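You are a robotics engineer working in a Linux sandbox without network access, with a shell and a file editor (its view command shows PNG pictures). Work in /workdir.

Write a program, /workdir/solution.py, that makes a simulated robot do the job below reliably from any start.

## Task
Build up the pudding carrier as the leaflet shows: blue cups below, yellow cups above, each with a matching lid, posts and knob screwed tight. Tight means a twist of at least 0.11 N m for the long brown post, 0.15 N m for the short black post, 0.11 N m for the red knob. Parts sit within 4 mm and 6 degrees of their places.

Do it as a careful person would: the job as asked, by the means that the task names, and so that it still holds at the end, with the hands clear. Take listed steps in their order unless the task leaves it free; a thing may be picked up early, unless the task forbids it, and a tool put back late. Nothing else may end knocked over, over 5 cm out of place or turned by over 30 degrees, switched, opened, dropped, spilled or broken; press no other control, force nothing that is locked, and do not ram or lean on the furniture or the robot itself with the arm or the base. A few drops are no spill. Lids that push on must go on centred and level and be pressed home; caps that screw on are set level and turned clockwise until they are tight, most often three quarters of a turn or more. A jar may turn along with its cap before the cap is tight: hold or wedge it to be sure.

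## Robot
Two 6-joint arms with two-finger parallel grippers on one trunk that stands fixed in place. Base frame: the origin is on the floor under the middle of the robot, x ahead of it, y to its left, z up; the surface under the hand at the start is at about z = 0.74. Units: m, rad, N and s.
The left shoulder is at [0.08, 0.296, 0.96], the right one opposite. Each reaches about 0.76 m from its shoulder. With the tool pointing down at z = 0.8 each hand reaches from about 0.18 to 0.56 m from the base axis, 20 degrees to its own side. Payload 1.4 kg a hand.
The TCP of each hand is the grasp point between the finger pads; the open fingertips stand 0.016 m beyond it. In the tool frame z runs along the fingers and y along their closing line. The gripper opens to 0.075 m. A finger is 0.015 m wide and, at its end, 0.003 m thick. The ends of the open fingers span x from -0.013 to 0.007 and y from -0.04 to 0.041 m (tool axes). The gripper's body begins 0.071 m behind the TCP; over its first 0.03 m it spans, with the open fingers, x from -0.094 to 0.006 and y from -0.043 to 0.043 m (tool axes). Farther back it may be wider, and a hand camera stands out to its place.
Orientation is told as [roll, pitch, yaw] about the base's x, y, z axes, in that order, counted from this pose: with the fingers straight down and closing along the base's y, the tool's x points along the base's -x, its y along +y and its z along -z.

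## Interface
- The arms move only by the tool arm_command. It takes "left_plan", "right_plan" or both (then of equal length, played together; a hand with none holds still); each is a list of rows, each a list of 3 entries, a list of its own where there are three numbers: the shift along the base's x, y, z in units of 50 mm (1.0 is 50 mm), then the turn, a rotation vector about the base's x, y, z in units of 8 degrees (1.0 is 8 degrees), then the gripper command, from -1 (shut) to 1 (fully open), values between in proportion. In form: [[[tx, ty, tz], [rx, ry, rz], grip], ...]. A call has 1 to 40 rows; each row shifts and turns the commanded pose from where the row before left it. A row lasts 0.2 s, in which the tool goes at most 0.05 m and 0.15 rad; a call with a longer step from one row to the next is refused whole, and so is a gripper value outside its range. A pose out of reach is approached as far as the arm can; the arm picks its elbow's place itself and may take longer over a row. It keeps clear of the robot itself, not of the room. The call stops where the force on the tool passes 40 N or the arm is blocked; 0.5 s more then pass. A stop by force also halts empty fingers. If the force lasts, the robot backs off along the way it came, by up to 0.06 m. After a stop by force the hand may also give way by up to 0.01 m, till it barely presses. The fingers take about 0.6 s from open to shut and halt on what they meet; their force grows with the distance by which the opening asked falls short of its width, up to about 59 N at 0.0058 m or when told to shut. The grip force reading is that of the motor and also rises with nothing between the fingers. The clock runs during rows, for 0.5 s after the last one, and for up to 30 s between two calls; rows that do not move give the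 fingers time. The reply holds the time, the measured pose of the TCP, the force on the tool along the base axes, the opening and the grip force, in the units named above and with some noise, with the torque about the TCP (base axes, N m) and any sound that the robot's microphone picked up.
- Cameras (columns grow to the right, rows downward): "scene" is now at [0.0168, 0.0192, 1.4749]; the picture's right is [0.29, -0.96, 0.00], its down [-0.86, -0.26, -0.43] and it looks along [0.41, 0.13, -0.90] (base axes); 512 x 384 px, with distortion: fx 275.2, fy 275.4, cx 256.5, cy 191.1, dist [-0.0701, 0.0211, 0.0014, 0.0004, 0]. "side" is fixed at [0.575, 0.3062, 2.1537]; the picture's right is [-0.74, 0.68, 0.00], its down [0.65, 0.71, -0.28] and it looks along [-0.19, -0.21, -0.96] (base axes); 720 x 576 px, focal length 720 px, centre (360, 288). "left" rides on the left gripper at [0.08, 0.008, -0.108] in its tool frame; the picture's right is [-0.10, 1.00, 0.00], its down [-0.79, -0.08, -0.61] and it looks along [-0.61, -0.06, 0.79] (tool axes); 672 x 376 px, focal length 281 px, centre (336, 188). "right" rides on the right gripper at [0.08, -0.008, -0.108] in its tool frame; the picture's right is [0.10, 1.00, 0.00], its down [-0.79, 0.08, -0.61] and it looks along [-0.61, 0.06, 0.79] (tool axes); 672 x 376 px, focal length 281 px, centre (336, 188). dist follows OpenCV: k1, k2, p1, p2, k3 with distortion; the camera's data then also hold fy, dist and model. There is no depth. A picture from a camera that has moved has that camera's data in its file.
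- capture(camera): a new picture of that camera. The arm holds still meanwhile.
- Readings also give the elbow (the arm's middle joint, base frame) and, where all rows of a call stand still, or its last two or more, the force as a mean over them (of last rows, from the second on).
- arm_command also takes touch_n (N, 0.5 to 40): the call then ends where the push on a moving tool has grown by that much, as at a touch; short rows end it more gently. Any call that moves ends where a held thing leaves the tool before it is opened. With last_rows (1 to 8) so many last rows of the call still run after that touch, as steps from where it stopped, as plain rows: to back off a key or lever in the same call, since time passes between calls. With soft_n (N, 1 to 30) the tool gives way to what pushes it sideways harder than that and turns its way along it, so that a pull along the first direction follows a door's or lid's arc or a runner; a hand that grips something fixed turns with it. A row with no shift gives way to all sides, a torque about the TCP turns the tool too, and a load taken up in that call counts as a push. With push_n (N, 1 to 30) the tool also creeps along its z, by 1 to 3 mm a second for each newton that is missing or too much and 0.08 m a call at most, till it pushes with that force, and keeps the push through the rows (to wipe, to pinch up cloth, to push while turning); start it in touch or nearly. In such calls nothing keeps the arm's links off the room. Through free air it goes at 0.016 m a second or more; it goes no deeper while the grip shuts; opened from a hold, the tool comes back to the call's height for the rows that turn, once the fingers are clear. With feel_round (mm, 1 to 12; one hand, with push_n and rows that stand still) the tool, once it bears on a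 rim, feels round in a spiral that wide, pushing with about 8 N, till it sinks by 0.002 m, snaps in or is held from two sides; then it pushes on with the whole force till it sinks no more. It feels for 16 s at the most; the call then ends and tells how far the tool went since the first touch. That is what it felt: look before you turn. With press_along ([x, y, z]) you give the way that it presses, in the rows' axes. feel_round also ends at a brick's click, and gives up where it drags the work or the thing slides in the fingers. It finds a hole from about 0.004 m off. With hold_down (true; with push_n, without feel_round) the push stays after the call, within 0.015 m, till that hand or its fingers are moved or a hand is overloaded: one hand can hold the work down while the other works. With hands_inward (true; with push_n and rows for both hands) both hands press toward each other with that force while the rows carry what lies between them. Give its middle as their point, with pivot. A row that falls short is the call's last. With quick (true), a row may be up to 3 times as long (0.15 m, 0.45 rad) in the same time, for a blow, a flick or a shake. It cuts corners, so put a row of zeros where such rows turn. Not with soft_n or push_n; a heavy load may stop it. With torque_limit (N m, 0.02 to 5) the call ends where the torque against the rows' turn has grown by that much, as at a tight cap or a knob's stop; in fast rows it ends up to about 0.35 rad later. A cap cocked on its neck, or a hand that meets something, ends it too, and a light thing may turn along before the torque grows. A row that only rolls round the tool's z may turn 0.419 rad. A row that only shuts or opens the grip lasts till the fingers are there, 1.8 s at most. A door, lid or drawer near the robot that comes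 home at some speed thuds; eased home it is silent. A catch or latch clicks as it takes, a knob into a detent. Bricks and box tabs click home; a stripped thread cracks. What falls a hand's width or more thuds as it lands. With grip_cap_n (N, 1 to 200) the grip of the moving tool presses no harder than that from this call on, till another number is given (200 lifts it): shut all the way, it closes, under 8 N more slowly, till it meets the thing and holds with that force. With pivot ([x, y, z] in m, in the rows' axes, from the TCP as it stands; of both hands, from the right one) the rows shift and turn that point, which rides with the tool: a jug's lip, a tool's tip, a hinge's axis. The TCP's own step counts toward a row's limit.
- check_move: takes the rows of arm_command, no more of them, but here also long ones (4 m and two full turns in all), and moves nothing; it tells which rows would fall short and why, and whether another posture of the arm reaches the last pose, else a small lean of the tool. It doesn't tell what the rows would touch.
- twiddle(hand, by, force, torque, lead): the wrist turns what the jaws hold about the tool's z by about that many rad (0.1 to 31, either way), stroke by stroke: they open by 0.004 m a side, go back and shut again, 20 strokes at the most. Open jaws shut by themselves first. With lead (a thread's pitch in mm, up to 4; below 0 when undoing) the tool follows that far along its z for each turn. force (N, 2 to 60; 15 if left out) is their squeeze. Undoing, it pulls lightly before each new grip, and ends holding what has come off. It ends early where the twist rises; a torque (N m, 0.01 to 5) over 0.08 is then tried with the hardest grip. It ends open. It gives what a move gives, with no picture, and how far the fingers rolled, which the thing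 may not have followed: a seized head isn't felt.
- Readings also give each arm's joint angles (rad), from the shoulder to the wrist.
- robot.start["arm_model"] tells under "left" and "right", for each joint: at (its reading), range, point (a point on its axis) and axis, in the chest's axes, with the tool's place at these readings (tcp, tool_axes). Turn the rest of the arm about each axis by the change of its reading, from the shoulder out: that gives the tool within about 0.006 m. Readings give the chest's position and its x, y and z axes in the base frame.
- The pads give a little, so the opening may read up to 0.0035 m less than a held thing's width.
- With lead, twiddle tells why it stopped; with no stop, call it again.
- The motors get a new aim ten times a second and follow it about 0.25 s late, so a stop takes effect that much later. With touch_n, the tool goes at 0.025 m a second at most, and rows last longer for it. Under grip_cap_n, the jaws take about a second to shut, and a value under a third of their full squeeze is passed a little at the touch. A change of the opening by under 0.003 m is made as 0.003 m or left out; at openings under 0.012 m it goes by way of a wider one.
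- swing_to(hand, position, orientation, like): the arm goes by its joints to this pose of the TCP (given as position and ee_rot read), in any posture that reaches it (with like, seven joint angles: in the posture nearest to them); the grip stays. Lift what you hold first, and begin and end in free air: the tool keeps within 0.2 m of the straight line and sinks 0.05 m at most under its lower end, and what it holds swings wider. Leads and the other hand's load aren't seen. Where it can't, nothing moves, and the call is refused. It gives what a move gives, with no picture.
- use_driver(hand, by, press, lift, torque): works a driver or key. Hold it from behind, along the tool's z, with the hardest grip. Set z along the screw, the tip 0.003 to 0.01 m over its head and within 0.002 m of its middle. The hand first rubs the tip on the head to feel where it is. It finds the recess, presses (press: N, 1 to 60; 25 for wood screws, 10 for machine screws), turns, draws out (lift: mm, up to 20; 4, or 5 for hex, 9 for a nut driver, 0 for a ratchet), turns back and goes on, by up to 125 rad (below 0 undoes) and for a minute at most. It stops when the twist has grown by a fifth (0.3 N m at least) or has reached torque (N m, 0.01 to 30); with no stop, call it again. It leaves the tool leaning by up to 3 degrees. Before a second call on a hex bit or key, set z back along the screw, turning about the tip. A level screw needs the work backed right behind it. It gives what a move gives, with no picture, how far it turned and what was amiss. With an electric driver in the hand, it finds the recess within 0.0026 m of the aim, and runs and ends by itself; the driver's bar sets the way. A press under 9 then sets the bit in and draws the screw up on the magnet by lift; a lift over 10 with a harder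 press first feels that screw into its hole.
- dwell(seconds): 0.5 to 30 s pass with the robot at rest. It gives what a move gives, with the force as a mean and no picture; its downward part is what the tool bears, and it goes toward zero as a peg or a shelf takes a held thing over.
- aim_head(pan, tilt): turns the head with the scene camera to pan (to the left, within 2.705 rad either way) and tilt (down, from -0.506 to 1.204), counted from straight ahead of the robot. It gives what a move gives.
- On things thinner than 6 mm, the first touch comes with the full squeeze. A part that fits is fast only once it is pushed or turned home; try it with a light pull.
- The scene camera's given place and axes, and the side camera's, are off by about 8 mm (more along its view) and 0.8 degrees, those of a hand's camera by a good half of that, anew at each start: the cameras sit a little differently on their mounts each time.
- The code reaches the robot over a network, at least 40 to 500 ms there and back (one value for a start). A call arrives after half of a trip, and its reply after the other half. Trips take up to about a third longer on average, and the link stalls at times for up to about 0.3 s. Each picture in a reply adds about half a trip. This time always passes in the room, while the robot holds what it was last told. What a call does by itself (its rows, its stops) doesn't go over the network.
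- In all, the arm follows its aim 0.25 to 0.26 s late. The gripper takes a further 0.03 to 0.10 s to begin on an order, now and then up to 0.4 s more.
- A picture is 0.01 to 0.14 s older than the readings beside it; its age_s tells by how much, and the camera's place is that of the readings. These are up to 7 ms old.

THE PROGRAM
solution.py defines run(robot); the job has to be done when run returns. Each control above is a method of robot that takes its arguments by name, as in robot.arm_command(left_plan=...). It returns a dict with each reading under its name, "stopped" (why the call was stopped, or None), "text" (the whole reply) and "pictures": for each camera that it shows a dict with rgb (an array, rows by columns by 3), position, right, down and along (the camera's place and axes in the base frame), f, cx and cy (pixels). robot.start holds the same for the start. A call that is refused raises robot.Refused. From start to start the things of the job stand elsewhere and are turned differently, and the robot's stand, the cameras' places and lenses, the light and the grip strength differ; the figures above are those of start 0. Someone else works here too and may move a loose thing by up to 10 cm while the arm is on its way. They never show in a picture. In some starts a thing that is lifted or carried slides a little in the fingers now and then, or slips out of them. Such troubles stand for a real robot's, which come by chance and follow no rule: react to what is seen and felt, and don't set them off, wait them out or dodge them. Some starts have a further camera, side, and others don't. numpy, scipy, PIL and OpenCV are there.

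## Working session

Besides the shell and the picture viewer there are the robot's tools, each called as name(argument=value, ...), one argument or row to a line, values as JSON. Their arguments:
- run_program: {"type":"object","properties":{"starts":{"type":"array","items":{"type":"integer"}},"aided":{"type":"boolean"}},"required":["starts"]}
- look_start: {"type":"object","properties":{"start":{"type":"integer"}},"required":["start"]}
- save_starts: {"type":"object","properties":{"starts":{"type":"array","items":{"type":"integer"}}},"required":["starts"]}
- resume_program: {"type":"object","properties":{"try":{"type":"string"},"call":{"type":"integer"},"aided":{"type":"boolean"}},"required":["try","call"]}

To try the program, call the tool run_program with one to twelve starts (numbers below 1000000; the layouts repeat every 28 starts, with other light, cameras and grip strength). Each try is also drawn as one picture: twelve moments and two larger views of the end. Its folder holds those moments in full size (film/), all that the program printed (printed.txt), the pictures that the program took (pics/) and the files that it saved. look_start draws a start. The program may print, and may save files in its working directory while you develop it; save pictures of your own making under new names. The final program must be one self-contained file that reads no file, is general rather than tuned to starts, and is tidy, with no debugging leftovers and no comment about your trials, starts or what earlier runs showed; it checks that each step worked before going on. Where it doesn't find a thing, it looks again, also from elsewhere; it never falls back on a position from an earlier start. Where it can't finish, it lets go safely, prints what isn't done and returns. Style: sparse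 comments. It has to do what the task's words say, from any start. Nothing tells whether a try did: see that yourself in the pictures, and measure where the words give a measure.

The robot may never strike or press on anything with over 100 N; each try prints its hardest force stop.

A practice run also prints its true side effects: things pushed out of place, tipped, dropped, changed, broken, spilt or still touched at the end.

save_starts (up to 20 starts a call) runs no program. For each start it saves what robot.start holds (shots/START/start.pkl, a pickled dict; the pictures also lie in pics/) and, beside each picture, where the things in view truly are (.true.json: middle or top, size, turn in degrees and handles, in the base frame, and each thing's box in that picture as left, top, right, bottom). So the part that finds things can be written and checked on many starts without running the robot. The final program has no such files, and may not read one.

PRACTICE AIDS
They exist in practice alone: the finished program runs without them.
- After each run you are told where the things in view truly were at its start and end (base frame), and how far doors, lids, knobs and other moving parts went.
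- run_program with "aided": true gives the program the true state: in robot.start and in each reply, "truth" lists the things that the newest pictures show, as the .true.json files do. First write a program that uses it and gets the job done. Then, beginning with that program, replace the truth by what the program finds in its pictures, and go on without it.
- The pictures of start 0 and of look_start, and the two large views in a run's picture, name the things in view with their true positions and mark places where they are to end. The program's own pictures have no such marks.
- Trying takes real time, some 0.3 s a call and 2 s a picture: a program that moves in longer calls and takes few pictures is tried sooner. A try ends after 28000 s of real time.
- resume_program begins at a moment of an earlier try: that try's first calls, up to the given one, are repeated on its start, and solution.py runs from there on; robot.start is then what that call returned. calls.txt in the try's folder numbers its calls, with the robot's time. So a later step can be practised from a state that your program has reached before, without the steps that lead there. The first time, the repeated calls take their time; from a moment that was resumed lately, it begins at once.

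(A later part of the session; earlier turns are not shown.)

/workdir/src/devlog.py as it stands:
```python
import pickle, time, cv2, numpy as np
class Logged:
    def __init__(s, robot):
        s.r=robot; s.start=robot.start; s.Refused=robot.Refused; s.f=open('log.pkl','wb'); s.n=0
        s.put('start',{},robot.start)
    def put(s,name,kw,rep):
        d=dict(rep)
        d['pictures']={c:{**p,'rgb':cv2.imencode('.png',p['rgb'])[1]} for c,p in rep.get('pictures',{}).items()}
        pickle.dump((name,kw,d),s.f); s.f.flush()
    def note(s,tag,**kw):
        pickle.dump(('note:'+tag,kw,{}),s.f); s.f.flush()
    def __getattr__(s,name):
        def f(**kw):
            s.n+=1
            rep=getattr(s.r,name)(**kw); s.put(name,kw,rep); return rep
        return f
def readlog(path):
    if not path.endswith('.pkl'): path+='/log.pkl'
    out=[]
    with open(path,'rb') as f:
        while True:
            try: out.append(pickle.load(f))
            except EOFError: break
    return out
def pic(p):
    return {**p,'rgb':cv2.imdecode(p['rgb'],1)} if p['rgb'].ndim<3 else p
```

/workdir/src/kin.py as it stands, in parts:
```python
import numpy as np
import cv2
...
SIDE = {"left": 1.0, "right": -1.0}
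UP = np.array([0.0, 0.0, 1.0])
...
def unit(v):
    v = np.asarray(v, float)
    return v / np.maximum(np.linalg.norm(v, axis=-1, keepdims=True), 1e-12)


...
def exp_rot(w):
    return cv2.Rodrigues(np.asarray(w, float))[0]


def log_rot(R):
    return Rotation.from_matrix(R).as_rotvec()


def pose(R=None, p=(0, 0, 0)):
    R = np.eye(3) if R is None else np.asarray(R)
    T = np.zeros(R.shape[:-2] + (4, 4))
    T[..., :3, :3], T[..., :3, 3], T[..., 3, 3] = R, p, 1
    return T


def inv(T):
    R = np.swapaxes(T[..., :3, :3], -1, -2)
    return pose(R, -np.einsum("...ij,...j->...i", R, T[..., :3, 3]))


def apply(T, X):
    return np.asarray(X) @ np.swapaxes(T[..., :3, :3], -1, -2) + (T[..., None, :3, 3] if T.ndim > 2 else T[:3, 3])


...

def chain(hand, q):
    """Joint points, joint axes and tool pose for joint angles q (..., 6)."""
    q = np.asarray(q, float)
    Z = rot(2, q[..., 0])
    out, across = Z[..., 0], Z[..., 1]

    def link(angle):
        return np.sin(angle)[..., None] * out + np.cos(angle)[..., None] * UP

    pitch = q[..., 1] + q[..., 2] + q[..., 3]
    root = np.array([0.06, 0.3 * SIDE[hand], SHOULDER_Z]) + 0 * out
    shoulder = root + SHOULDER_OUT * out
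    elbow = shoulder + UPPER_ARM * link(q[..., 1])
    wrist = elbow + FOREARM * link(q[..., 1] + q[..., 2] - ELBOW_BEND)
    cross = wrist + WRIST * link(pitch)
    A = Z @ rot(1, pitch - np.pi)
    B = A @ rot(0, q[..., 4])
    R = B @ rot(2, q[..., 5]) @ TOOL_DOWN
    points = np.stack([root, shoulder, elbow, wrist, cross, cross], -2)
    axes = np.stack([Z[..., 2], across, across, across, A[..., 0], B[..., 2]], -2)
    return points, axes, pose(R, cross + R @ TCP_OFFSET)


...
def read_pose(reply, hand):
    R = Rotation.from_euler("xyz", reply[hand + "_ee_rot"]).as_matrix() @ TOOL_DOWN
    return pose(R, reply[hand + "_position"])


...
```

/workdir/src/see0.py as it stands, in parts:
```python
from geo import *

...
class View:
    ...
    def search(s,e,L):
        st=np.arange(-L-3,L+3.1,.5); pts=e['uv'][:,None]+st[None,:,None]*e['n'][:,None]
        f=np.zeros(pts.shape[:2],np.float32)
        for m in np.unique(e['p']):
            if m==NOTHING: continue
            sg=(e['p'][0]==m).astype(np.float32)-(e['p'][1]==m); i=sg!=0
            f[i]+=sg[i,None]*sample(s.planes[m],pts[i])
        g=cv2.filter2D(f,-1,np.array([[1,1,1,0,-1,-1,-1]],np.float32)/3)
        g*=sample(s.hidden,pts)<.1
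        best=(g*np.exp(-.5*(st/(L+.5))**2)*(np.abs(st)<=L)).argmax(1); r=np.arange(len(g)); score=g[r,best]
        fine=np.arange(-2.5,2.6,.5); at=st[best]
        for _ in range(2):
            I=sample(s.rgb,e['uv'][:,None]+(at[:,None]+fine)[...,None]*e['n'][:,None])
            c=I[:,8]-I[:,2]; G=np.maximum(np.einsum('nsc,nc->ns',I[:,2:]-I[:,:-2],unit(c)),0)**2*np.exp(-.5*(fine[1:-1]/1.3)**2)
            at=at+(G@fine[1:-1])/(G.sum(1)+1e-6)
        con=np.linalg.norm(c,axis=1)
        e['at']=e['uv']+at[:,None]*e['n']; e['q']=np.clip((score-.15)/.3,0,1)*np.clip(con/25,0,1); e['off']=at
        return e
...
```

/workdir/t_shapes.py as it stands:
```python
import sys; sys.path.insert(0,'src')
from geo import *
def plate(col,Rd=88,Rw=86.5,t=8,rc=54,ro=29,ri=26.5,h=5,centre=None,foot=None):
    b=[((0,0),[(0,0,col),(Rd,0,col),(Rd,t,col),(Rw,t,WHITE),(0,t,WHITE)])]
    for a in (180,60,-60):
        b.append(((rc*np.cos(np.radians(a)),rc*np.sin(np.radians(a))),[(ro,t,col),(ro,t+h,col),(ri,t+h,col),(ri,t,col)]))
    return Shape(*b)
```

View /workdir/v/a.png

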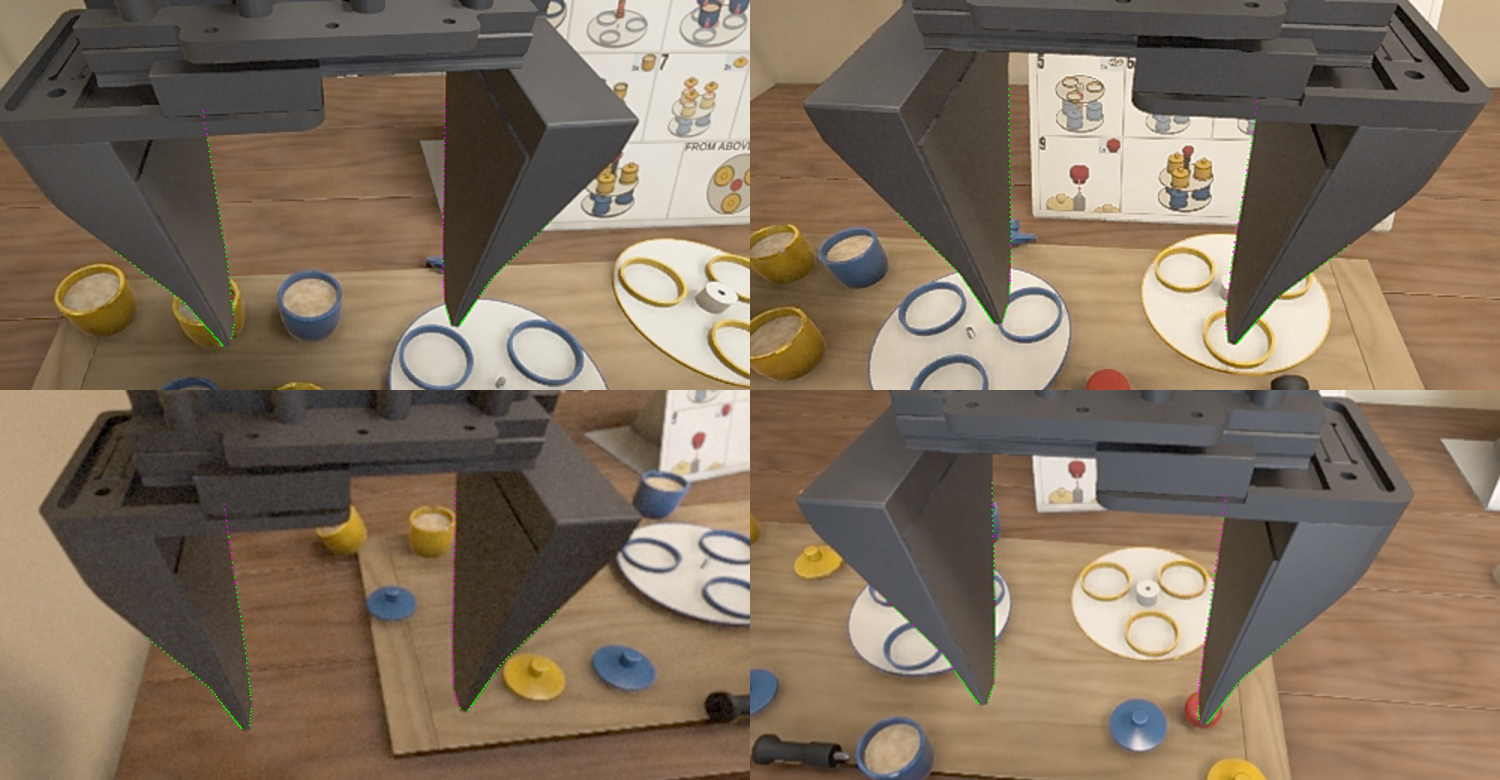

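```bash
cd /workdir
cp src/geo.py src/geo_old.py && sed -i 's/^from geo import/from geo_old import/' src/see0.py t_shapes.py
python3 - <<'E'
import re
s=open('/workdir/src/kin.py').read()
s=s.replace('''def chain(hand, q):''','''def nudged(T, d):
    """T moved by the shift d[:3] and the turn d[3:], both in its own axes."""
    return T @ pose(exp_rot(d[3:]), d[:3])


def between(A, B):
    D = inv(A) @ B
    return np.r_[D[:3, 3], log_rot(D[:3, :3])]


def adjoint(T):
    R = T[:3, :3]
    return np.block([[R, np.cross(T[:3, 3], R.T).T], [np.zeros((3, 3)), R]])


def rigid(columns, p):
    U, _, V = np.linalg.svd(np.transpose(columns))
    return pose(U @ V, p)


def chain(hand, q):''')
open('/workdir/src/kin.py','w').write(s)
E
cat > src/geo.py <<'E'
from kin import *
from scipy.spatial import ConvexHull

NOTHING, BLUE, YELLOW, WHITE, PUDDING, BROWN, BLACK, RED, STEEL, DARK = range(10)


class Shape:
    """Turned solids, each a centre and a profile of (r, z, paint) in mm that runs from below outward and up."""

    CELL, RIM = 0.0005, 0.06

    def __init__(self, *solids):
        rows, self.corners, self.solids = [], [], solids
        for (x, y), profile in solids:
            first = len(rows)
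            for a, b in zip(profile, profile[1:]):
                rows.append([x, y, a[0], a[1], b[0], b[1], a[2]])
            self.corners += [(max(i - 1, first), i, 0) for i in range(first, len(rows)) if rows[i][2] > 0]
            if rows[-1][4] > 0:
                self.corners.append((len(rows) - 1, len(rows) - 1, 1))
        rows = np.array(rows, float)
        self.centre, self.a, self.b = rows[:, :2] / 1000, rows[:, 2:4] / 1000, rows[:, 4:6] / 1000
        self.paint = rows[:, 6].astype(int)
        self.normal = unit((self.b - self.a)[:, ::-1] * [1, -1])
        self.height = self.a[:, 1].max()
        self.radius = self.a[:, 0].max()
        self.middle = np.array([0, 0, self.height / 2])
        self.reach = np.hypot(self.radius, self.height / 2)
        self.fields = None

    def lowest(self, tilt):
        """Height of the lowest point over the origin when the axis leans by tilt."""
        return (self.a[:, 1] * np.cos(tilt) - self.a[:, 0] * abs(np.sin(tilt))).min()

    def distance(self, X):
        """Signed distance of points given in the shape's own frame."""
        if self.fields is None:
            self.fields = []
            for centre, profile in self.solids:
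                outline = (np.array(profile)[:, :2] / 1000 + [0, self.RIM]) / self.CELL
                solid = np.zeros((outline.max(0) + self.RIM / self.CELL).astype(int)[::-1], np.uint8)
                cv2.fillPoly(solid, [np.round(outline).astype(np.int32)], 1)
                outer, inner = (cv2.distanceTransform(m, cv2.DIST_L2, cv2.DIST_MASK_PRECISE) for m in (1 - solid, solid))
                self.fields.append((np.array(centre) / 1000, (outer - inner) * self.CELL))
        least = np.inf
        for (x, y), field in self.fields:
            r, z = np.hypot(X[..., 0] - x, X[..., 1] - y) / self.CELL, (X[..., 2] + self.RIM) / self.CELL
            i, j = np.clip(z + 0.5, 0, field.shape[0] - 1).astype(int), np.minimum(r + 0.5, field.shape[1] - 1).astype(int)
            least = np.minimum(least, field[i, j] + np.maximum(np.hypot(z - i, r - j) - 1, 0) * self.CELL * 0.7)
        return least

    def skin(self, step):
        """Points all over the surface."""
        out = []
        for centre, a, b in zip(self.centre, self.a, self.b):
            for r, z in np.linspace(a, b, int(np.linalg.norm(b - a) / step) + 1, endpoint=False):
                t = np.linspace(0, 2 * np.pi, int(2 * np.pi * r / step) + 1, endpoint=False)
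                out.append(np.c_[centre[0] + r * np.cos(t), centre[1] + r * np.sin(t), z + 0 * t])
        out = np.concatenate(out)
        return out[np.unique(np.round(out / (0.6 * step)), axis=0, return_index=True)[1]]

    def cast(self, eye, rays):
        """Depth and paint of the first hit of each ray, in the shape's own frame."""
        ox, oy = (eye[:2] - self.centre).T
        dx, dy, dz = rays[:, :1], rays[:, 1:2], rays[:, 2:]
        nr, nz = self.normal.T
        k0 = nr * self.a[:, 0] + nz * (self.a[:, 1] - eye[2])
        k1 = -nz * dz
        A = nr ** 2 * (dx * dx + dy * dy) - k1 * k1
        B = nr ** 2 * (ox * dx + oy * dy) - k0 * k1
        C = nr ** 2 * (ox * ox + oy * oy) - k0 * k0
        with np.errstate(all="ignore"):
            t = np.where(nr == 0, -k0 / k1, (-B - np.sign(nr) * np.sqrt(B * B - A * C)) / A)
            r, z = np.sqrt((ox + t * dx) ** 2 + (oy + t * dy) ** 2) - self.a[:, 0], eye[2] + t * dz - self.a[:, 1]
            run = self.b - self.a
            along = (r * run[:, 0] + z * run[:, 1]) / (run ** 2).sum(1)
            t = np.where((t > 0) & (along >= 0) & (along <= 1) & (np.abs(r * nr + z * nz) < 1e-5), t, np.inf)
        first = t.argmin(1)
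        depth = t[np.arange(len(t)), first]
        return depth, np.where(np.isfinite(depth), self.paint[first], NOTHING)

    def contours(self, eye, step):
        """Rows of point, tangent and place in the profile, on the outline and the borders between paints."""
        e = eye[:2] - self.centre
        rho, toward = np.linalg.norm(e, axis=1) + 1e-9, np.arctan2(e[:, 1], e[:, 0])
        nr, nz = self.normal.T
        lean = nz * (eye[2] - self.a[:, 1]) - nr * self.a[:, 0]
        out = []
        for i, j, end in self.corners:
            r, z = (self.b if end else self.a)[j]
            n = int(min(max(2 * np.pi * r / step, 12), 150))
            t = np.arange(n) * 2 * np.pi / n
            near, far = (nr[k] * rho[k] * np.cos(t) + lean[k] > 0 for k in (i, j))
            t = t[near | far if i == j or self.paint[i] != self.paint[j] else near != far] + toward[j]
            c, s, zero = np.cos(t), np.sin(t), 0 * t
            out.append([self.centre[j, 0] + r * c, self.centre[j, 1] + r * s, z + zero, -s, c, zero, j + 0.999 * end + zero])
        for j in np.flatnonzero(np.abs(lean) < np.abs(nr) * rho):
            run = self.b[j] - self.a[j]
            n = int(np.hypot(*run) / step + 0.7)
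            along = (np.arange(n) + 0.5) / max(n, 1)
            (r, z), (dr, dz) = (self.a[j] + along[:, None] * run).T, unit(run)
            for side in (-1, 1):
                t = toward[j] + side * np.arccos(-lean[j] / (nr[j] * rho[j])) + 0 * r
                c, s = np.cos(t), np.sin(t)
                out.append([self.centre[j, 0] + r * c, self.centre[j, 1] + r * s, z, dr * c, dr * s, dz + 0 * r, j + along])
        return np.concatenate(out, 1).T


class Block:
    """The convex hull of some points."""

    def __init__(self, points):
        self.points = np.array(points, float)
        self.planes = np.unique(ConvexHull(self.points).equations.round(5), axis=0).astype(np.float32)

    def cast(self, eye, rays):
        slope = rays.astype(np.float32) @ self.planes[:, :3].T
        with np.errstate(all="ignore"):
            t = -(self.planes[:, :3] @ eye + self.planes[:, 3]).astype(np.float32) / slope
        enter, leave = np.where(slope < 0, t, 0).max(-1), np.where(slope >= 0, t, np.inf).min(-1)
        return np.where((enter < leave) & (enter > 0), enter, np.inf)


def box(*spans):
    return np.array(list(itertools.product(*spans)), float)


def rod(a, b, radius):
    """Corners of an eight-sided rod from a to b."""
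    across = np.linalg.svd([np.subtract(b, a)])[2][1:]
    t = np.arange(8) * np.pi / 4
    ring = 1.05 * radius * np.c_[np.cos(t), np.sin(t)] @ across
    return np.r_[ring + a, ring + b]


def box_distance(X, low, high):
    d = np.maximum(low - X, X - high)
    return np.linalg.norm(np.maximum(d, 0), axis=-1) + np.minimum(d.max(-1), 0)


class Lens:
    def __init__(self, picture):
        self.f = np.array([picture["f"], picture.get("fy", picture["f"])])
        self.c = np.array([picture["cx"], picture["cy"]]) - 0.5
        self.dist = np.array(picture.get("dist", np.zeros(5)), float)
        self.size = np.array(picture["rgb"].shape[1::-1])
        self.grid = self.rays(np.stack(np.meshgrid(*map(np.arange, self.size)), -1)).astype(np.float32)

    def warp(self, p):
        k1, k2, p1, p2, k3 = self.dist
        x, y = p[..., 0], p[..., 1]
        r2 = np.minimum(x * x + y * y, 3)
        s = 1 + r2 * (k1 + r2 * (k2 + r2 * k3))
        return np.stack([x * s + 2 * p1 * x * y + p2 * (r2 + 2 * x * x), y * s + p1 * (r2 + 2 * y * y) + 2 * p2 * x * y], -1)

    def pixels(self, X):
        p = X[..., :2] / np.maximum(X[..., 2:], 1e-3)
        return (self.warp(p) if self.dist.any() else p) * self.f + self.c

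    def rays(self, uv):
        p = seen = (np.asarray(uv, float) - self.c) / self.f
        for _ in range(6 if self.dist.any() else 0):
            p = p + seen - self.warp(p)
        return np.concatenate([p, np.ones_like(p[..., :1])], -1)

    def inside(self, uv, margin=3):
        return ((uv >= margin) & (uv <= self.size - 1 - margin)).all(-1)

    def window(self, X, margin=1):
        """The rows and columns of the picture that hold the camera points X."""
        uv = self.pixels(X)
        low, high = (np.clip(c, 0, self.size).astype(int) for c in (uv.min(0) - margin, uv.max(0) + margin + 1))
        return slice(low[1], high[1]), slice(low[0], high[0])


def given_camera(picture):
    return rigid([picture["right"], picture["down"], picture["along"]], picture["position"])


def cast_all(items, rays):
    """Depth, paint and owner along camera rays; items are (shape, pose in the camera's frame)."""
    depth, paint, owner = np.full(len(rays), np.inf), np.zeros(len(rays), int), np.full(len(rays), -1)
    directions = unit(rays)
    for k, (shape, T) in enumerate(items):
        middle = T[:3, :3] @ shape.middle + T[:3, 3]
        ahead = directions @ middle
        near = np.flatnonzero((middle @ middle - ahead ** 2 < shape.reach ** 2) & (ahead > -shape.reach))
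        if len(near):
            d, p = shape.cast(-T[:3, :3].T @ T[:3, 3], rays[near] @ T[:3, :3])
            nearer = d < depth[near]
            near = near[nearer]
            depth[near], paint[near], owner[near] = d[nearer], p[nearer], k
    return depth, paint, owner


def sample(image, uv, how=cv2.INTER_LINEAR):
    uv = np.asarray(uv, np.float32)
    flat = uv.reshape(-1, uv.shape[-2], 2) if uv.ndim > 2 else uv[None]
    out = cv2.remap(image, flat[..., 0], flat[..., 1], how, borderMode=cv2.BORDER_REPLICATE)
    return out.reshape(uv.shape[:-1] + image.shape[2:])
E
sed -i 's/^import numpy as np$/import itertools\n\nimport numpy as np/' src/kin.py
cat > src/parts.py <<'E'
from geo import *

TABLE, BOARD, BASE_TOP = 0.74, 0.754, 0.764
RING_CENTRES = [54 * np.array([np.cos(a), np.sin(a)]) for a in np.radians([180, 60, -60])]


def turned(*runs):
    """A solid about the shape's axis, from runs of a paint followed by profile points."""
    return (0, 0), [(r, z, run[0]) for run in runs for r, z in run[1:]]


def rings(paint, z, height):
    return [(c, [(30.5, z, paint), (30.5, z + height, paint), (26.5, z + height, paint), (26.5, z, paint)]) for c in RING_CENTRES]


def cup(paint):
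    return Shape(turned([paint, (0, 0), (20, 0), (23.5, 6), (26, 14), (27.2, 28), (27.5, 41), (26.8, 42), (25, 42), (24.3, 41)],
                        [PUDDING, (24, 33), (0, 33)]))


def lid(paint):
    return Shape(turned([paint, (0, 0), (19, 0), (22, 6), (27.5, 6), (27.5, 9), (5, 14), (5, 16), (8, 17), (8, 24.5), (6.5, 26), (0, 26)]))


BASE = Shape(turned([NOTHING, (0, 0), (84, 0), (84, 7.5)], [BLUE, (84.1, 7.5), (88.8, 7.5), (88.8, 10)], [WHITE, (87, 10)],
                    [STEEL, (3, 10), (3, 18), (1.5, 21), (0, 21)]), *rings(BLUE, 10, 6))
TIER = Shape(turned([YELLOW, (0, 0), (88.3, 0), (88.3, 3)], [WHITE, (87.7, 3), (13, 3), (13, 20)], [BLACK, (3.5, 20), (3.5, 5), (0, 5)]),
             *rings(YELLOW, 3, 5.3))
LONG_POST = Shape(turned([BROWN, (0, 0), (14, 0), (14, 5), (10, 12), (10, 52), (13, 55), (13, 76)], [STEEL, (3, 76), (3, 102), (1.5, 104), (0, 104)]))
SHORT_POST = Shape(turned([BLACK, (0, 0), (14, 0), (14, 5), (10, 12), (10, 40), (12, 43), (12, 64)], [STEEL, (3, 64), (3, 74), (1.5, 76), (0, 76)]))
KNOB = Shape(turned([RED, (0, 0), (13, 0), (13, 8), (18, 11), (18, 22), (15, 26), (0, 26)]))


class Kind:
    """rests: the axis's leans (degrees) in which it may lie; grips: (height, width) in mm where it may be held."""

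    def __init__(self, name, shape, paint, count, rests, grips, folds=0):
        self.name, self.shape, self.paint, self.count, self.folds = name, shape, paint, count, folds
        self.rests, self.grips = np.radians(rests), np.array(grips) / 1000


KINDS = {kind.name: kind for kind in [
    Kind("base", BASE, WHITE, 1, [0], [], 3),
    Kind("tier", TIER, WHITE, 1, [0], [(14, 26)], 3),
    Kind("long post", LONG_POST, BROWN, 1, [0, 90, 78, 104], [(65, 26)]),
    Kind("short post", SHORT_POST, BLACK, 1, [0, 92, 80, 108], [(54, 24)]),
    Kind("knob", KNOB, RED, 1, [0, 63, 180], [(17, 36)]),
    Kind("blue cup", cup(BLUE), BLUE, 3, [0, 27, 84, 180], [(30, 55)]),
    Kind("yellow cup", cup(YELLOW), YELLOW, 3, [0, 27, 84, 180], [(30, 55)]),
    Kind("blue lid", lid(BLUE), BLUE, 3, [0, 36, 145], [(21, 16)]),
    Kind("yellow lid", lid(YELLOW), YELLOW, 3, [0, 36, 145], [(21, 16)])]}
E
cat > src/body.py <<'E'
from parts import *

# A finger in the tool frame (mm): z, the pad's back edge in x, the finger's thickness.
FINGER = np.array([(16, -4, 2.4), (10, -9.9, 3.4), (2, -17.7, 4.6), (-6, -23.6, 5.8), (-10, -26.5, 6.4), (-18, -32.4, 9.3),
                   (-26, -38.3, 12.6), (-34, -44.2, 15.8), (-44, -60, 23), (-56, -98, 38)])
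FINGER_FRONT, TOE = 7.0, 0.02
LINK_RADII = 0.05, 0.04, 0.042


def camera_mount(hand):
    s = SIDE[hand]
    return rigid([(-0.0975 * s, 0.9952, 0), (-0.7871, -0.0772 * s, -0.612), (-0.609, -0.0596 * s, 0.7909)],
                 (0.0798, 0.0077 * s, -0.1082 if s > 0 else -0.1071))


def finger_corners(rows, side):
    return np.array([(x, side * (TOE * (16 - z) + y), z) for z, back, thick in rows
                     for x, y in ((back, 0), (back, 0.7 * thick), (FINGER_FRONT, 0), (FINGER_FRONT, thick))]) / 1000


FINGER_BLOCKS = [(side, Block(finger_corners(FINGER[rows], side)))
                 for side in (-1, 1) for rows in ([0, 2, 4], [4, 7], [7, 8], [8, 9])]
HAND_BLOCKS = [Block(points / 1000) for points in (
    box((-100, 9), (-52, 52), (-88, -50)), rod((-44, 0, -88), (-44, 0, -215), 31),
    box((-15, 75), (-10, 10), (-128, -116)), box((71, 101), (-22, 22), (-137, -106)))]


def hand_blocks(T, width):
    fingers = [(block, T @ pose(None, (0, side * width / 2, 0))) for side, block in FINGER_BLOCKS]
    return fingers + [(block, T) for block in HAND_BLOCKS]


def finger_outline(width):
    """Points, tangents and inward directions along those edges of the fingers that their own camera sees."""
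    z, back, thick = FINGER[:8].T
    lines = [(np.c_[back, 0 * z, z][:7], (1, 0, 0)), (np.c_[FINGER_FRONT + 0 * z, thick, z], (0, -1, 0)),
             (np.array([(5.5, 0.3, 16.1), (-2.5, 0, 16.1)]), (0, 0, -1))]
    out = []
    for side, (line, inward) in itertools.product((-1, 1), lines):
        line = (line / 1000 + np.outer(width / 2 + TOE * (0.016 - line[:, 2] / 1000), (0, 1, 0))) * (1, side, 1)
        for a, b in zip(line, line[1:]):
            out += [[a + (b - a) * t, unit(b - a), np.multiply(inward, (1, side, 1))] for t in (0.2, 0.4, 0.6, 0.8)]
    return np.swapaxes(out, 0, 1)


def hand_balls():
    """Rows of centre, radius and the finger that the ball moves with (0 for none), which fill the hand."""
    balls = []
    for z in (14.5, 9, 3, -4, -12, -21, -31, -42, -56):
        back, thick = (np.interp(-z, -FINGER[:, 0], FINGER[:, k]) for k in (1, 2))
        r = thick / 2 + 0.3
        for x in np.linspace(back + r, FINGER_FRONT - r, int((FINGER_FRONT - back) / max(7, 1.8 * r)) + 2):
            balls += [(x, side * (TOE * (16 - z) + thick / 2), z, r, side) for side in (-1, 1)]
    balls += [(x, y, -69, 22, 0) for x in (-81, -57, -33, -10) for y in (-33, 0, 33)]
    balls += [(-44, 0, z, 34, 0) for z in (-105, -140, -175, -205)] + [(-84, 0, -97, 20, 0)]
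    balls += [(x, 0, -122, 12, 0) for x in (5, 25, 45, 62)] + [(86, y, -121, 21, 0) for y in (-8, 8)]
    return np.array(balls) / (1000, 1000, 1000, 1000, 1)


HAND_BALLS = hand_balls()
LINK_STEPS = np.linspace(0, 1, 6)[:, None]


def link_ends(hand, q):
    points, axes, _ = chain(hand, q)
    return [points[..., k, :] for k in (1, 2, 3)] + [points[..., 4, :] + 0.03 * unit(points[..., 4, :] - points[..., 3, :])]


def link_balls(hand, q):
    ends = [p[..., None, :] for p in link_ends(hand, q)]
    centres = np.concatenate([a + (b - a) * LINK_STEPS for a, b in zip(ends, ends[1:])], -2)
    return centres, np.repeat(LINK_RADII, len(LINK_STEPS))


def gravity_torques(hand, q):
    points, axes, T = chain(hand, q)
    centres = np.r_[(points[1:4] + points[2:5]) / 2, [points[4] + 0.06 * T[:3, 2]]]
    weights = np.outer([1.4, 1.0, 0.5, 0.9], -9.81 * UP)
    carried = np.array([1, 2, 3, 5]) >= np.arange(6)[:, None]
    return (np.einsum("jkc,jc->jk", np.cross(centres - points[:, None], weights), axes) * carried).sum(1)
E
cat > src/see.py <<'E'
from body import *


def soft(x):
    return 1 / (1 + np.exp(-np.clip(x, -30, 30)))


def paint_planes(rgb):
    """How well each pixel matches each paint, from 0 to 1."""
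    log = np.log(cv2.GaussianBlur(rgb, (0, 0), 0.5) + 8)
    a, b, light = log[..., 0] - log[..., 1], log[..., 1] - log[..., 2], log.max(2)
    blue = soft(-(a + b + 0.1) / 0.07)
    grey, lit = soft((0.4 - a - b) / 0.07) * (1 - blue), soft((light - 4.15) / 0.1)
    yellowish, reddish = soft((0.3 + 0.25 * b - a) / 0.04), soft((0.42 * a - b) / 0.04)
    return {BLUE: blue, YELLOW: soft((b - 0.72) / 0.07) * yellowish, RED: soft((a - 0.55) / 0.06) * reddish,
            BROWN: soft((a - 0.55) / 0.04) * (1 - reddish) * (1 - yellowish),
            WHITE: soft((0.45 - a - b) / 0.05) * (1 - blue) * soft((light - 4.5) / 0.1),
            PUDDING: soft((0.75 - a - b) / 0.07) * (1 - blue) * lit,
            BLACK: grey * (1 - lit), STEEL: grey * lit, DARK: np.clip(5.2 - light, 0, 2) * 0.8}


class Edges:
    """Points X on a model's edges, with their pixels, normals, weights and the paints on either side."""

    def __init__(self, X, uv, normal, depth, weight, paints, tag=None):
        self.X, self.uv, self.normal, self.depth, self.weight, self.paints, self.tag = X, uv, normal, depth, weight, paints, tag


class Fit:
    """A pose in the camera's frame with the information H and the pull g that the edges give about it."""

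    def __init__(self, T, H, g, edges, miss):
        self.T, self.H, self.g, self.edges, self.miss = T, H, g, edges, miss
        hits = np.minimum(2 * edges.match, 1) * np.exp(-0.5 * (miss / 0.9) ** 2)
        self.count = edges.weight.sum()
        self.share = hits @ edges.weight / self.count


class View:
    def __init__(self, picture, lens):
        self.lens, self.rgb = lens, picture["rgb"].astype(np.float32)
        self.planes = paint_planes(self.rgb)
        self.cover = np.full(self.rgb.shape[:2], 9, np.float32)

    def add_cover(self, blocks, grow):
        """Notes the depth of the robot's own parts, given as (block, pose in the camera's frame), grown by some pixels."""
        depth = np.full(self.cover[::2, ::2].shape, 9, np.float32)
        for block, T in blocks:
            X = apply(T, block.points)
            if X[:, 2].max() > 0.02:
                window = tuple(slice(s.start // 2, (s.stop + 1) // 2) for s in self.lens.window(X))
                rays = self.lens.grid[::2, ::2][window]
                if rays.size:
                    depth[window] = np.minimum(depth[window], block.cast(inv(T)[:3, 3], rays @ T[:3, :3].astype(np.float32)))
        depth = depth.repeat(2, 0).repeat(2, 1)[:self.cover.shape[0], :self.cover.shape[1]]
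        self.cover = np.minimum(self.cover, cv2.erode(depth, cv2.getStructuringElement(cv2.MORPH_ELLIPSE, (2 * grow + 1,) * 2)))

    def free(self, uv, depth):
        return (sample(self.cover, uv, cv2.INTER_NEAREST) > depth) & self.lens.inside(uv, 1)

    def project(self, T, X, tangents):
        C = apply(T, X)
        uv = self.lens.pixels(C)
        run = self.lens.pixels(C + 1e-4 * tangents @ T[:3, :3].T) - uv
        weight = np.minimum(1, np.linalg.norm(run, axis=1) * C[:, 2] / (1e-4 * self.lens.f[0]))
        return uv, unit(run)[:, ::-1] * [1, -1], C[:, 2], weight

    def edges(self, shape, T, others=()):
        step = 3 * max(apply(T, shape.middle)[2], 0.08) / self.lens.f[0]
        rows = shape.contours(inv(T)[:3, 3], step)
        seen = self.project(T, rows[:, :3], rows[:, 3:6])
        keep = (seen[2] > 0.03) & self.lens.inside(seen[0]) & self.free(seen[0], seen[2])
        rows, (uv, normal, depth, weight) = rows[keep], (a[keep] for a in seen)
        rays = self.lens.rays(np.r_[uv - 0.6 * normal, uv + 0.6 * normal])
        hit, paints, owner = (a.reshape(2, -1) for a in cast_all([(shape, T), *others], rays))
        keep = (paints[0] != paints[1]) & (hit.min(0) > depth - 0.004) & ((owner == 0) & (hit < depth + 0.008)).any(0)
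        weight = weight * np.where(np.isin(paints, (NOTHING, STEEL, WHITE)).all(0), 0.3, 1)
        return Edges(rows[keep, :3], uv[keep], normal[keep], depth[keep], weight[keep], paints[:, keep], rows[keep, 6])

    def finger_edges(self, width, T):
        X, tangents, inward = finger_outline(width)
        uv, normal, depth, weight = self.project(T, X, tangents)
        normal *= -np.sign(((self.lens.pixels(apply(T, X + 1e-4 * inward)) - uv) * normal).sum(1))[:, None]
        return Edges(X, uv, normal, 0 * depth, weight, np.outer([DARK, NOTHING], np.ones(len(X), int)))

    def search(self, edges, span):
        """Finds for each point the edge in the picture that has the right paints, within span pixels."""
        steps = np.arange(-span - 3, span + 3.1, 0.5)
        points = edges.uv[:, None] + steps[:, None] * edges.normal[:, None]
        level = np.zeros(points.shape[:2], np.float32)
        for paint in set(np.unique(edges.paints)) - {NOTHING}:
            sign = (edges.paints[0] == paint).astype(np.float32) - (edges.paints[1] == paint)
            if sign.any():
                level[sign != 0] += sign[sign != 0, None] * sample(self.planes[paint], points[sign != 0])
        fall = cv2.filter2D(level, -1, np.array([[1, 1, 1, 0, -1, -1, -1]], np.float32) / 3) * self.free(points, edges.depth[:, None])
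        best = ((fall + 0.05) * np.exp(-0.5 * (steps / (span + 0.5)) ** 2) * (np.abs(steps) <= span)).argmax(1)
        offset, fine = steps[best], np.arange(-2.5, 2.6, 0.5)
        for _ in range(2):
            strip = sample(self.rgb, edges.uv[:, None] + (offset[:, None] + fine)[..., None] * edges.normal[:, None])
            contrast = strip[:, 8] - strip[:, 2]
            slope = np.maximum(np.einsum("nsc,nc->ns", strip[:, 2:] - strip[:, :-2], unit(contrast)), 0)
            slope = slope ** 2 * np.exp(-0.5 * (fine[1:-1] / 1.3) ** 2)
            offset = offset + slope @ fine[1:-1] / (slope.sum(1) + 1e-6)
        edges.found = edges.uv + offset[:, None] * edges.normal
        edges.match = np.clip((fall[np.arange(len(best)), best] - 0.1) / 0.3, 0, 1)
        edges.trust = np.maximum(edges.match, 0.3 * (span <= 2)) * np.clip(np.linalg.norm(contrast, axis=1) / 20, 0, 1)

    def misses(self, edges, T):
        C = apply(T, edges.X)
        g = edges.normal * self.lens.f / C[:, 2:]
        g = np.c_[g, -(g * C[:, :2]).sum(1) / C[:, 2]] @ T[:3, :3]
        return ((edges.found - self.lens.pixels(C)) * edges.normal).sum(1), np.c_[g, np.cross(edges.X, g)]

    def fit(self, outline, prior, spread, spans, T=None):
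        """The likeliest pose of a model whose edges outline(T) gives, from a prior pose with covariance spread."""
        T = prior if T is None else T
        for span in spans:
            edges = outline(T)
            if edges.weight.sum() < 6:
                return None
            self.search(edges, span)
            for last in (False, False, True):
                miss, J = self.misses(edges, T)
                w = edges.trust * edges.weight / ((1 + (miss / (0.3 * span + 0.2)) ** 2) * (0.5 + span / 6)) ** 2
                H, g = J.T @ (w[:, None] * J), J.T @ (w * miss)
                if not last:
                    T = nudged(prior, spread @ np.linalg.solve(np.eye(6) + H @ spread, g + H @ between(prior, T)))
        return Fit(T, H, g, edges, miss)

    def render(self, shape, T, others=(), margin=0, stride=1):
        """The window round a thing, the paints that show of it there, and where nothing else is expected."""
        corners = apply(T, box((-shape.radius, shape.radius), (-shape.radius, shape.radius), (0, shape.height)))
        window = tuple(slice(s.start, s.stop, stride) for s in self.lens.window(corners, margin))
        rays = self.lens.grid[window]
        depth, paint, owner = (a.reshape(rays.shape[:2]) for a in cast_all([(shape, T), *others], rays.reshape(-1, 3)))
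        own = (owner == 0) & (depth < self.cover[window])
        return window, paint * own, (owner < 0) & (self.cover[window] > 8)

    def likeness(self, kind, T, others):
        """The share of a thing's pixels that have its paints, less the same paint spilling round it."""
        pixels = self.lens.f[0] * kind.shape.radius / max(apply(T, kind.shape.middle)[2], 0.05)
        window, paint, empty = self.render(kind.shape, T, others, 8, int(pixels / 14) + 1)
        if (paint > 0).sum() < 12:
            return 0.0
        paints = [p for p in np.unique(paint) if p not in (NOTHING, STEEL)]
        weights = np.array([np.sqrt((paint == p).sum()) for p in paints])
        match = np.array([self.planes[p][window][paint == p].mean() for p in paints]) @ weights / max(weights.sum(), 1)
        near, far = (cv2.dilate((paint > 0).astype(np.uint8), np.ones((k, k))) > 0 for k in (3, 9))
        band = far & ~near & empty
        spill, paper = (self.planes[p][window][band].sum() / (band.sum() + 10) for p in (kind.paint, WHITE))
        return match - 0.7 * spill - 3 * max(paper - 0.55, 0)

    def slide(self, shape, T, span, planes=None):
        """Shifts a thing in the picture by up to span pixels to where its paints fit best; gives pose and score."""
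        middle = apply(T, shape.middle)
        stride = int(self.lens.f[0] * shape.reach / max(middle[2], 0.05) / 18) + 1
        uv = self.lens.pixels(apply(T, box((-shape.radius, shape.radius), (-shape.radius, shape.radius), (0, shape.height))))
        low, high = np.maximum(uv.min(0) - 2 * stride, -span), np.minimum(uv.max(0) + 2 * stride, self.lens.size + span)
        if (high < low + 3 * stride).any():
            return T, 0.0
        n = int(np.ceil(span / stride))
        grid = np.stack(np.meshgrid(*(np.arange(a - n * stride, b + n * stride, stride) for a, b in zip(low, high))), -1)
        inner = grid[n:-n, n:-n]
        paint = cast_all([(shape, T)], self.lens.rays(inner.reshape(-1, 2)))[1].reshape(inner.shape[:2])
        free, score, total = self.free(grid, middle[2]), np.zeros((2 * n + 1,) * 2), 1e-9
        for p in set(np.unique(paint)) - {NOTHING, STEEL}:
            weight = 0.3 if p in (WHITE, PUDDING) else 1
            seen = (sample((planes or self.planes)[p], grid) - 0.4) * free
            score += weight * cv2.matchTemplate(seen, cv2.GaussianBlur((paint == p).astype(np.float32), (0, 0), 0.8), cv2.TM_CCORR)
            total += weight * (paint == p).sum()
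        y, x = np.unravel_index(score.argmax(), score.shape)
        target = self.lens.rays(self.lens.pixels(middle) + stride * np.array([x - n, y - n]))
        return pose(exp_rot(np.cross(unit(middle), unit(target)))) @ T, score.max() * (stride * middle[2] / self.lens.f[0]) ** 2
E
```

```text
(no output)
```

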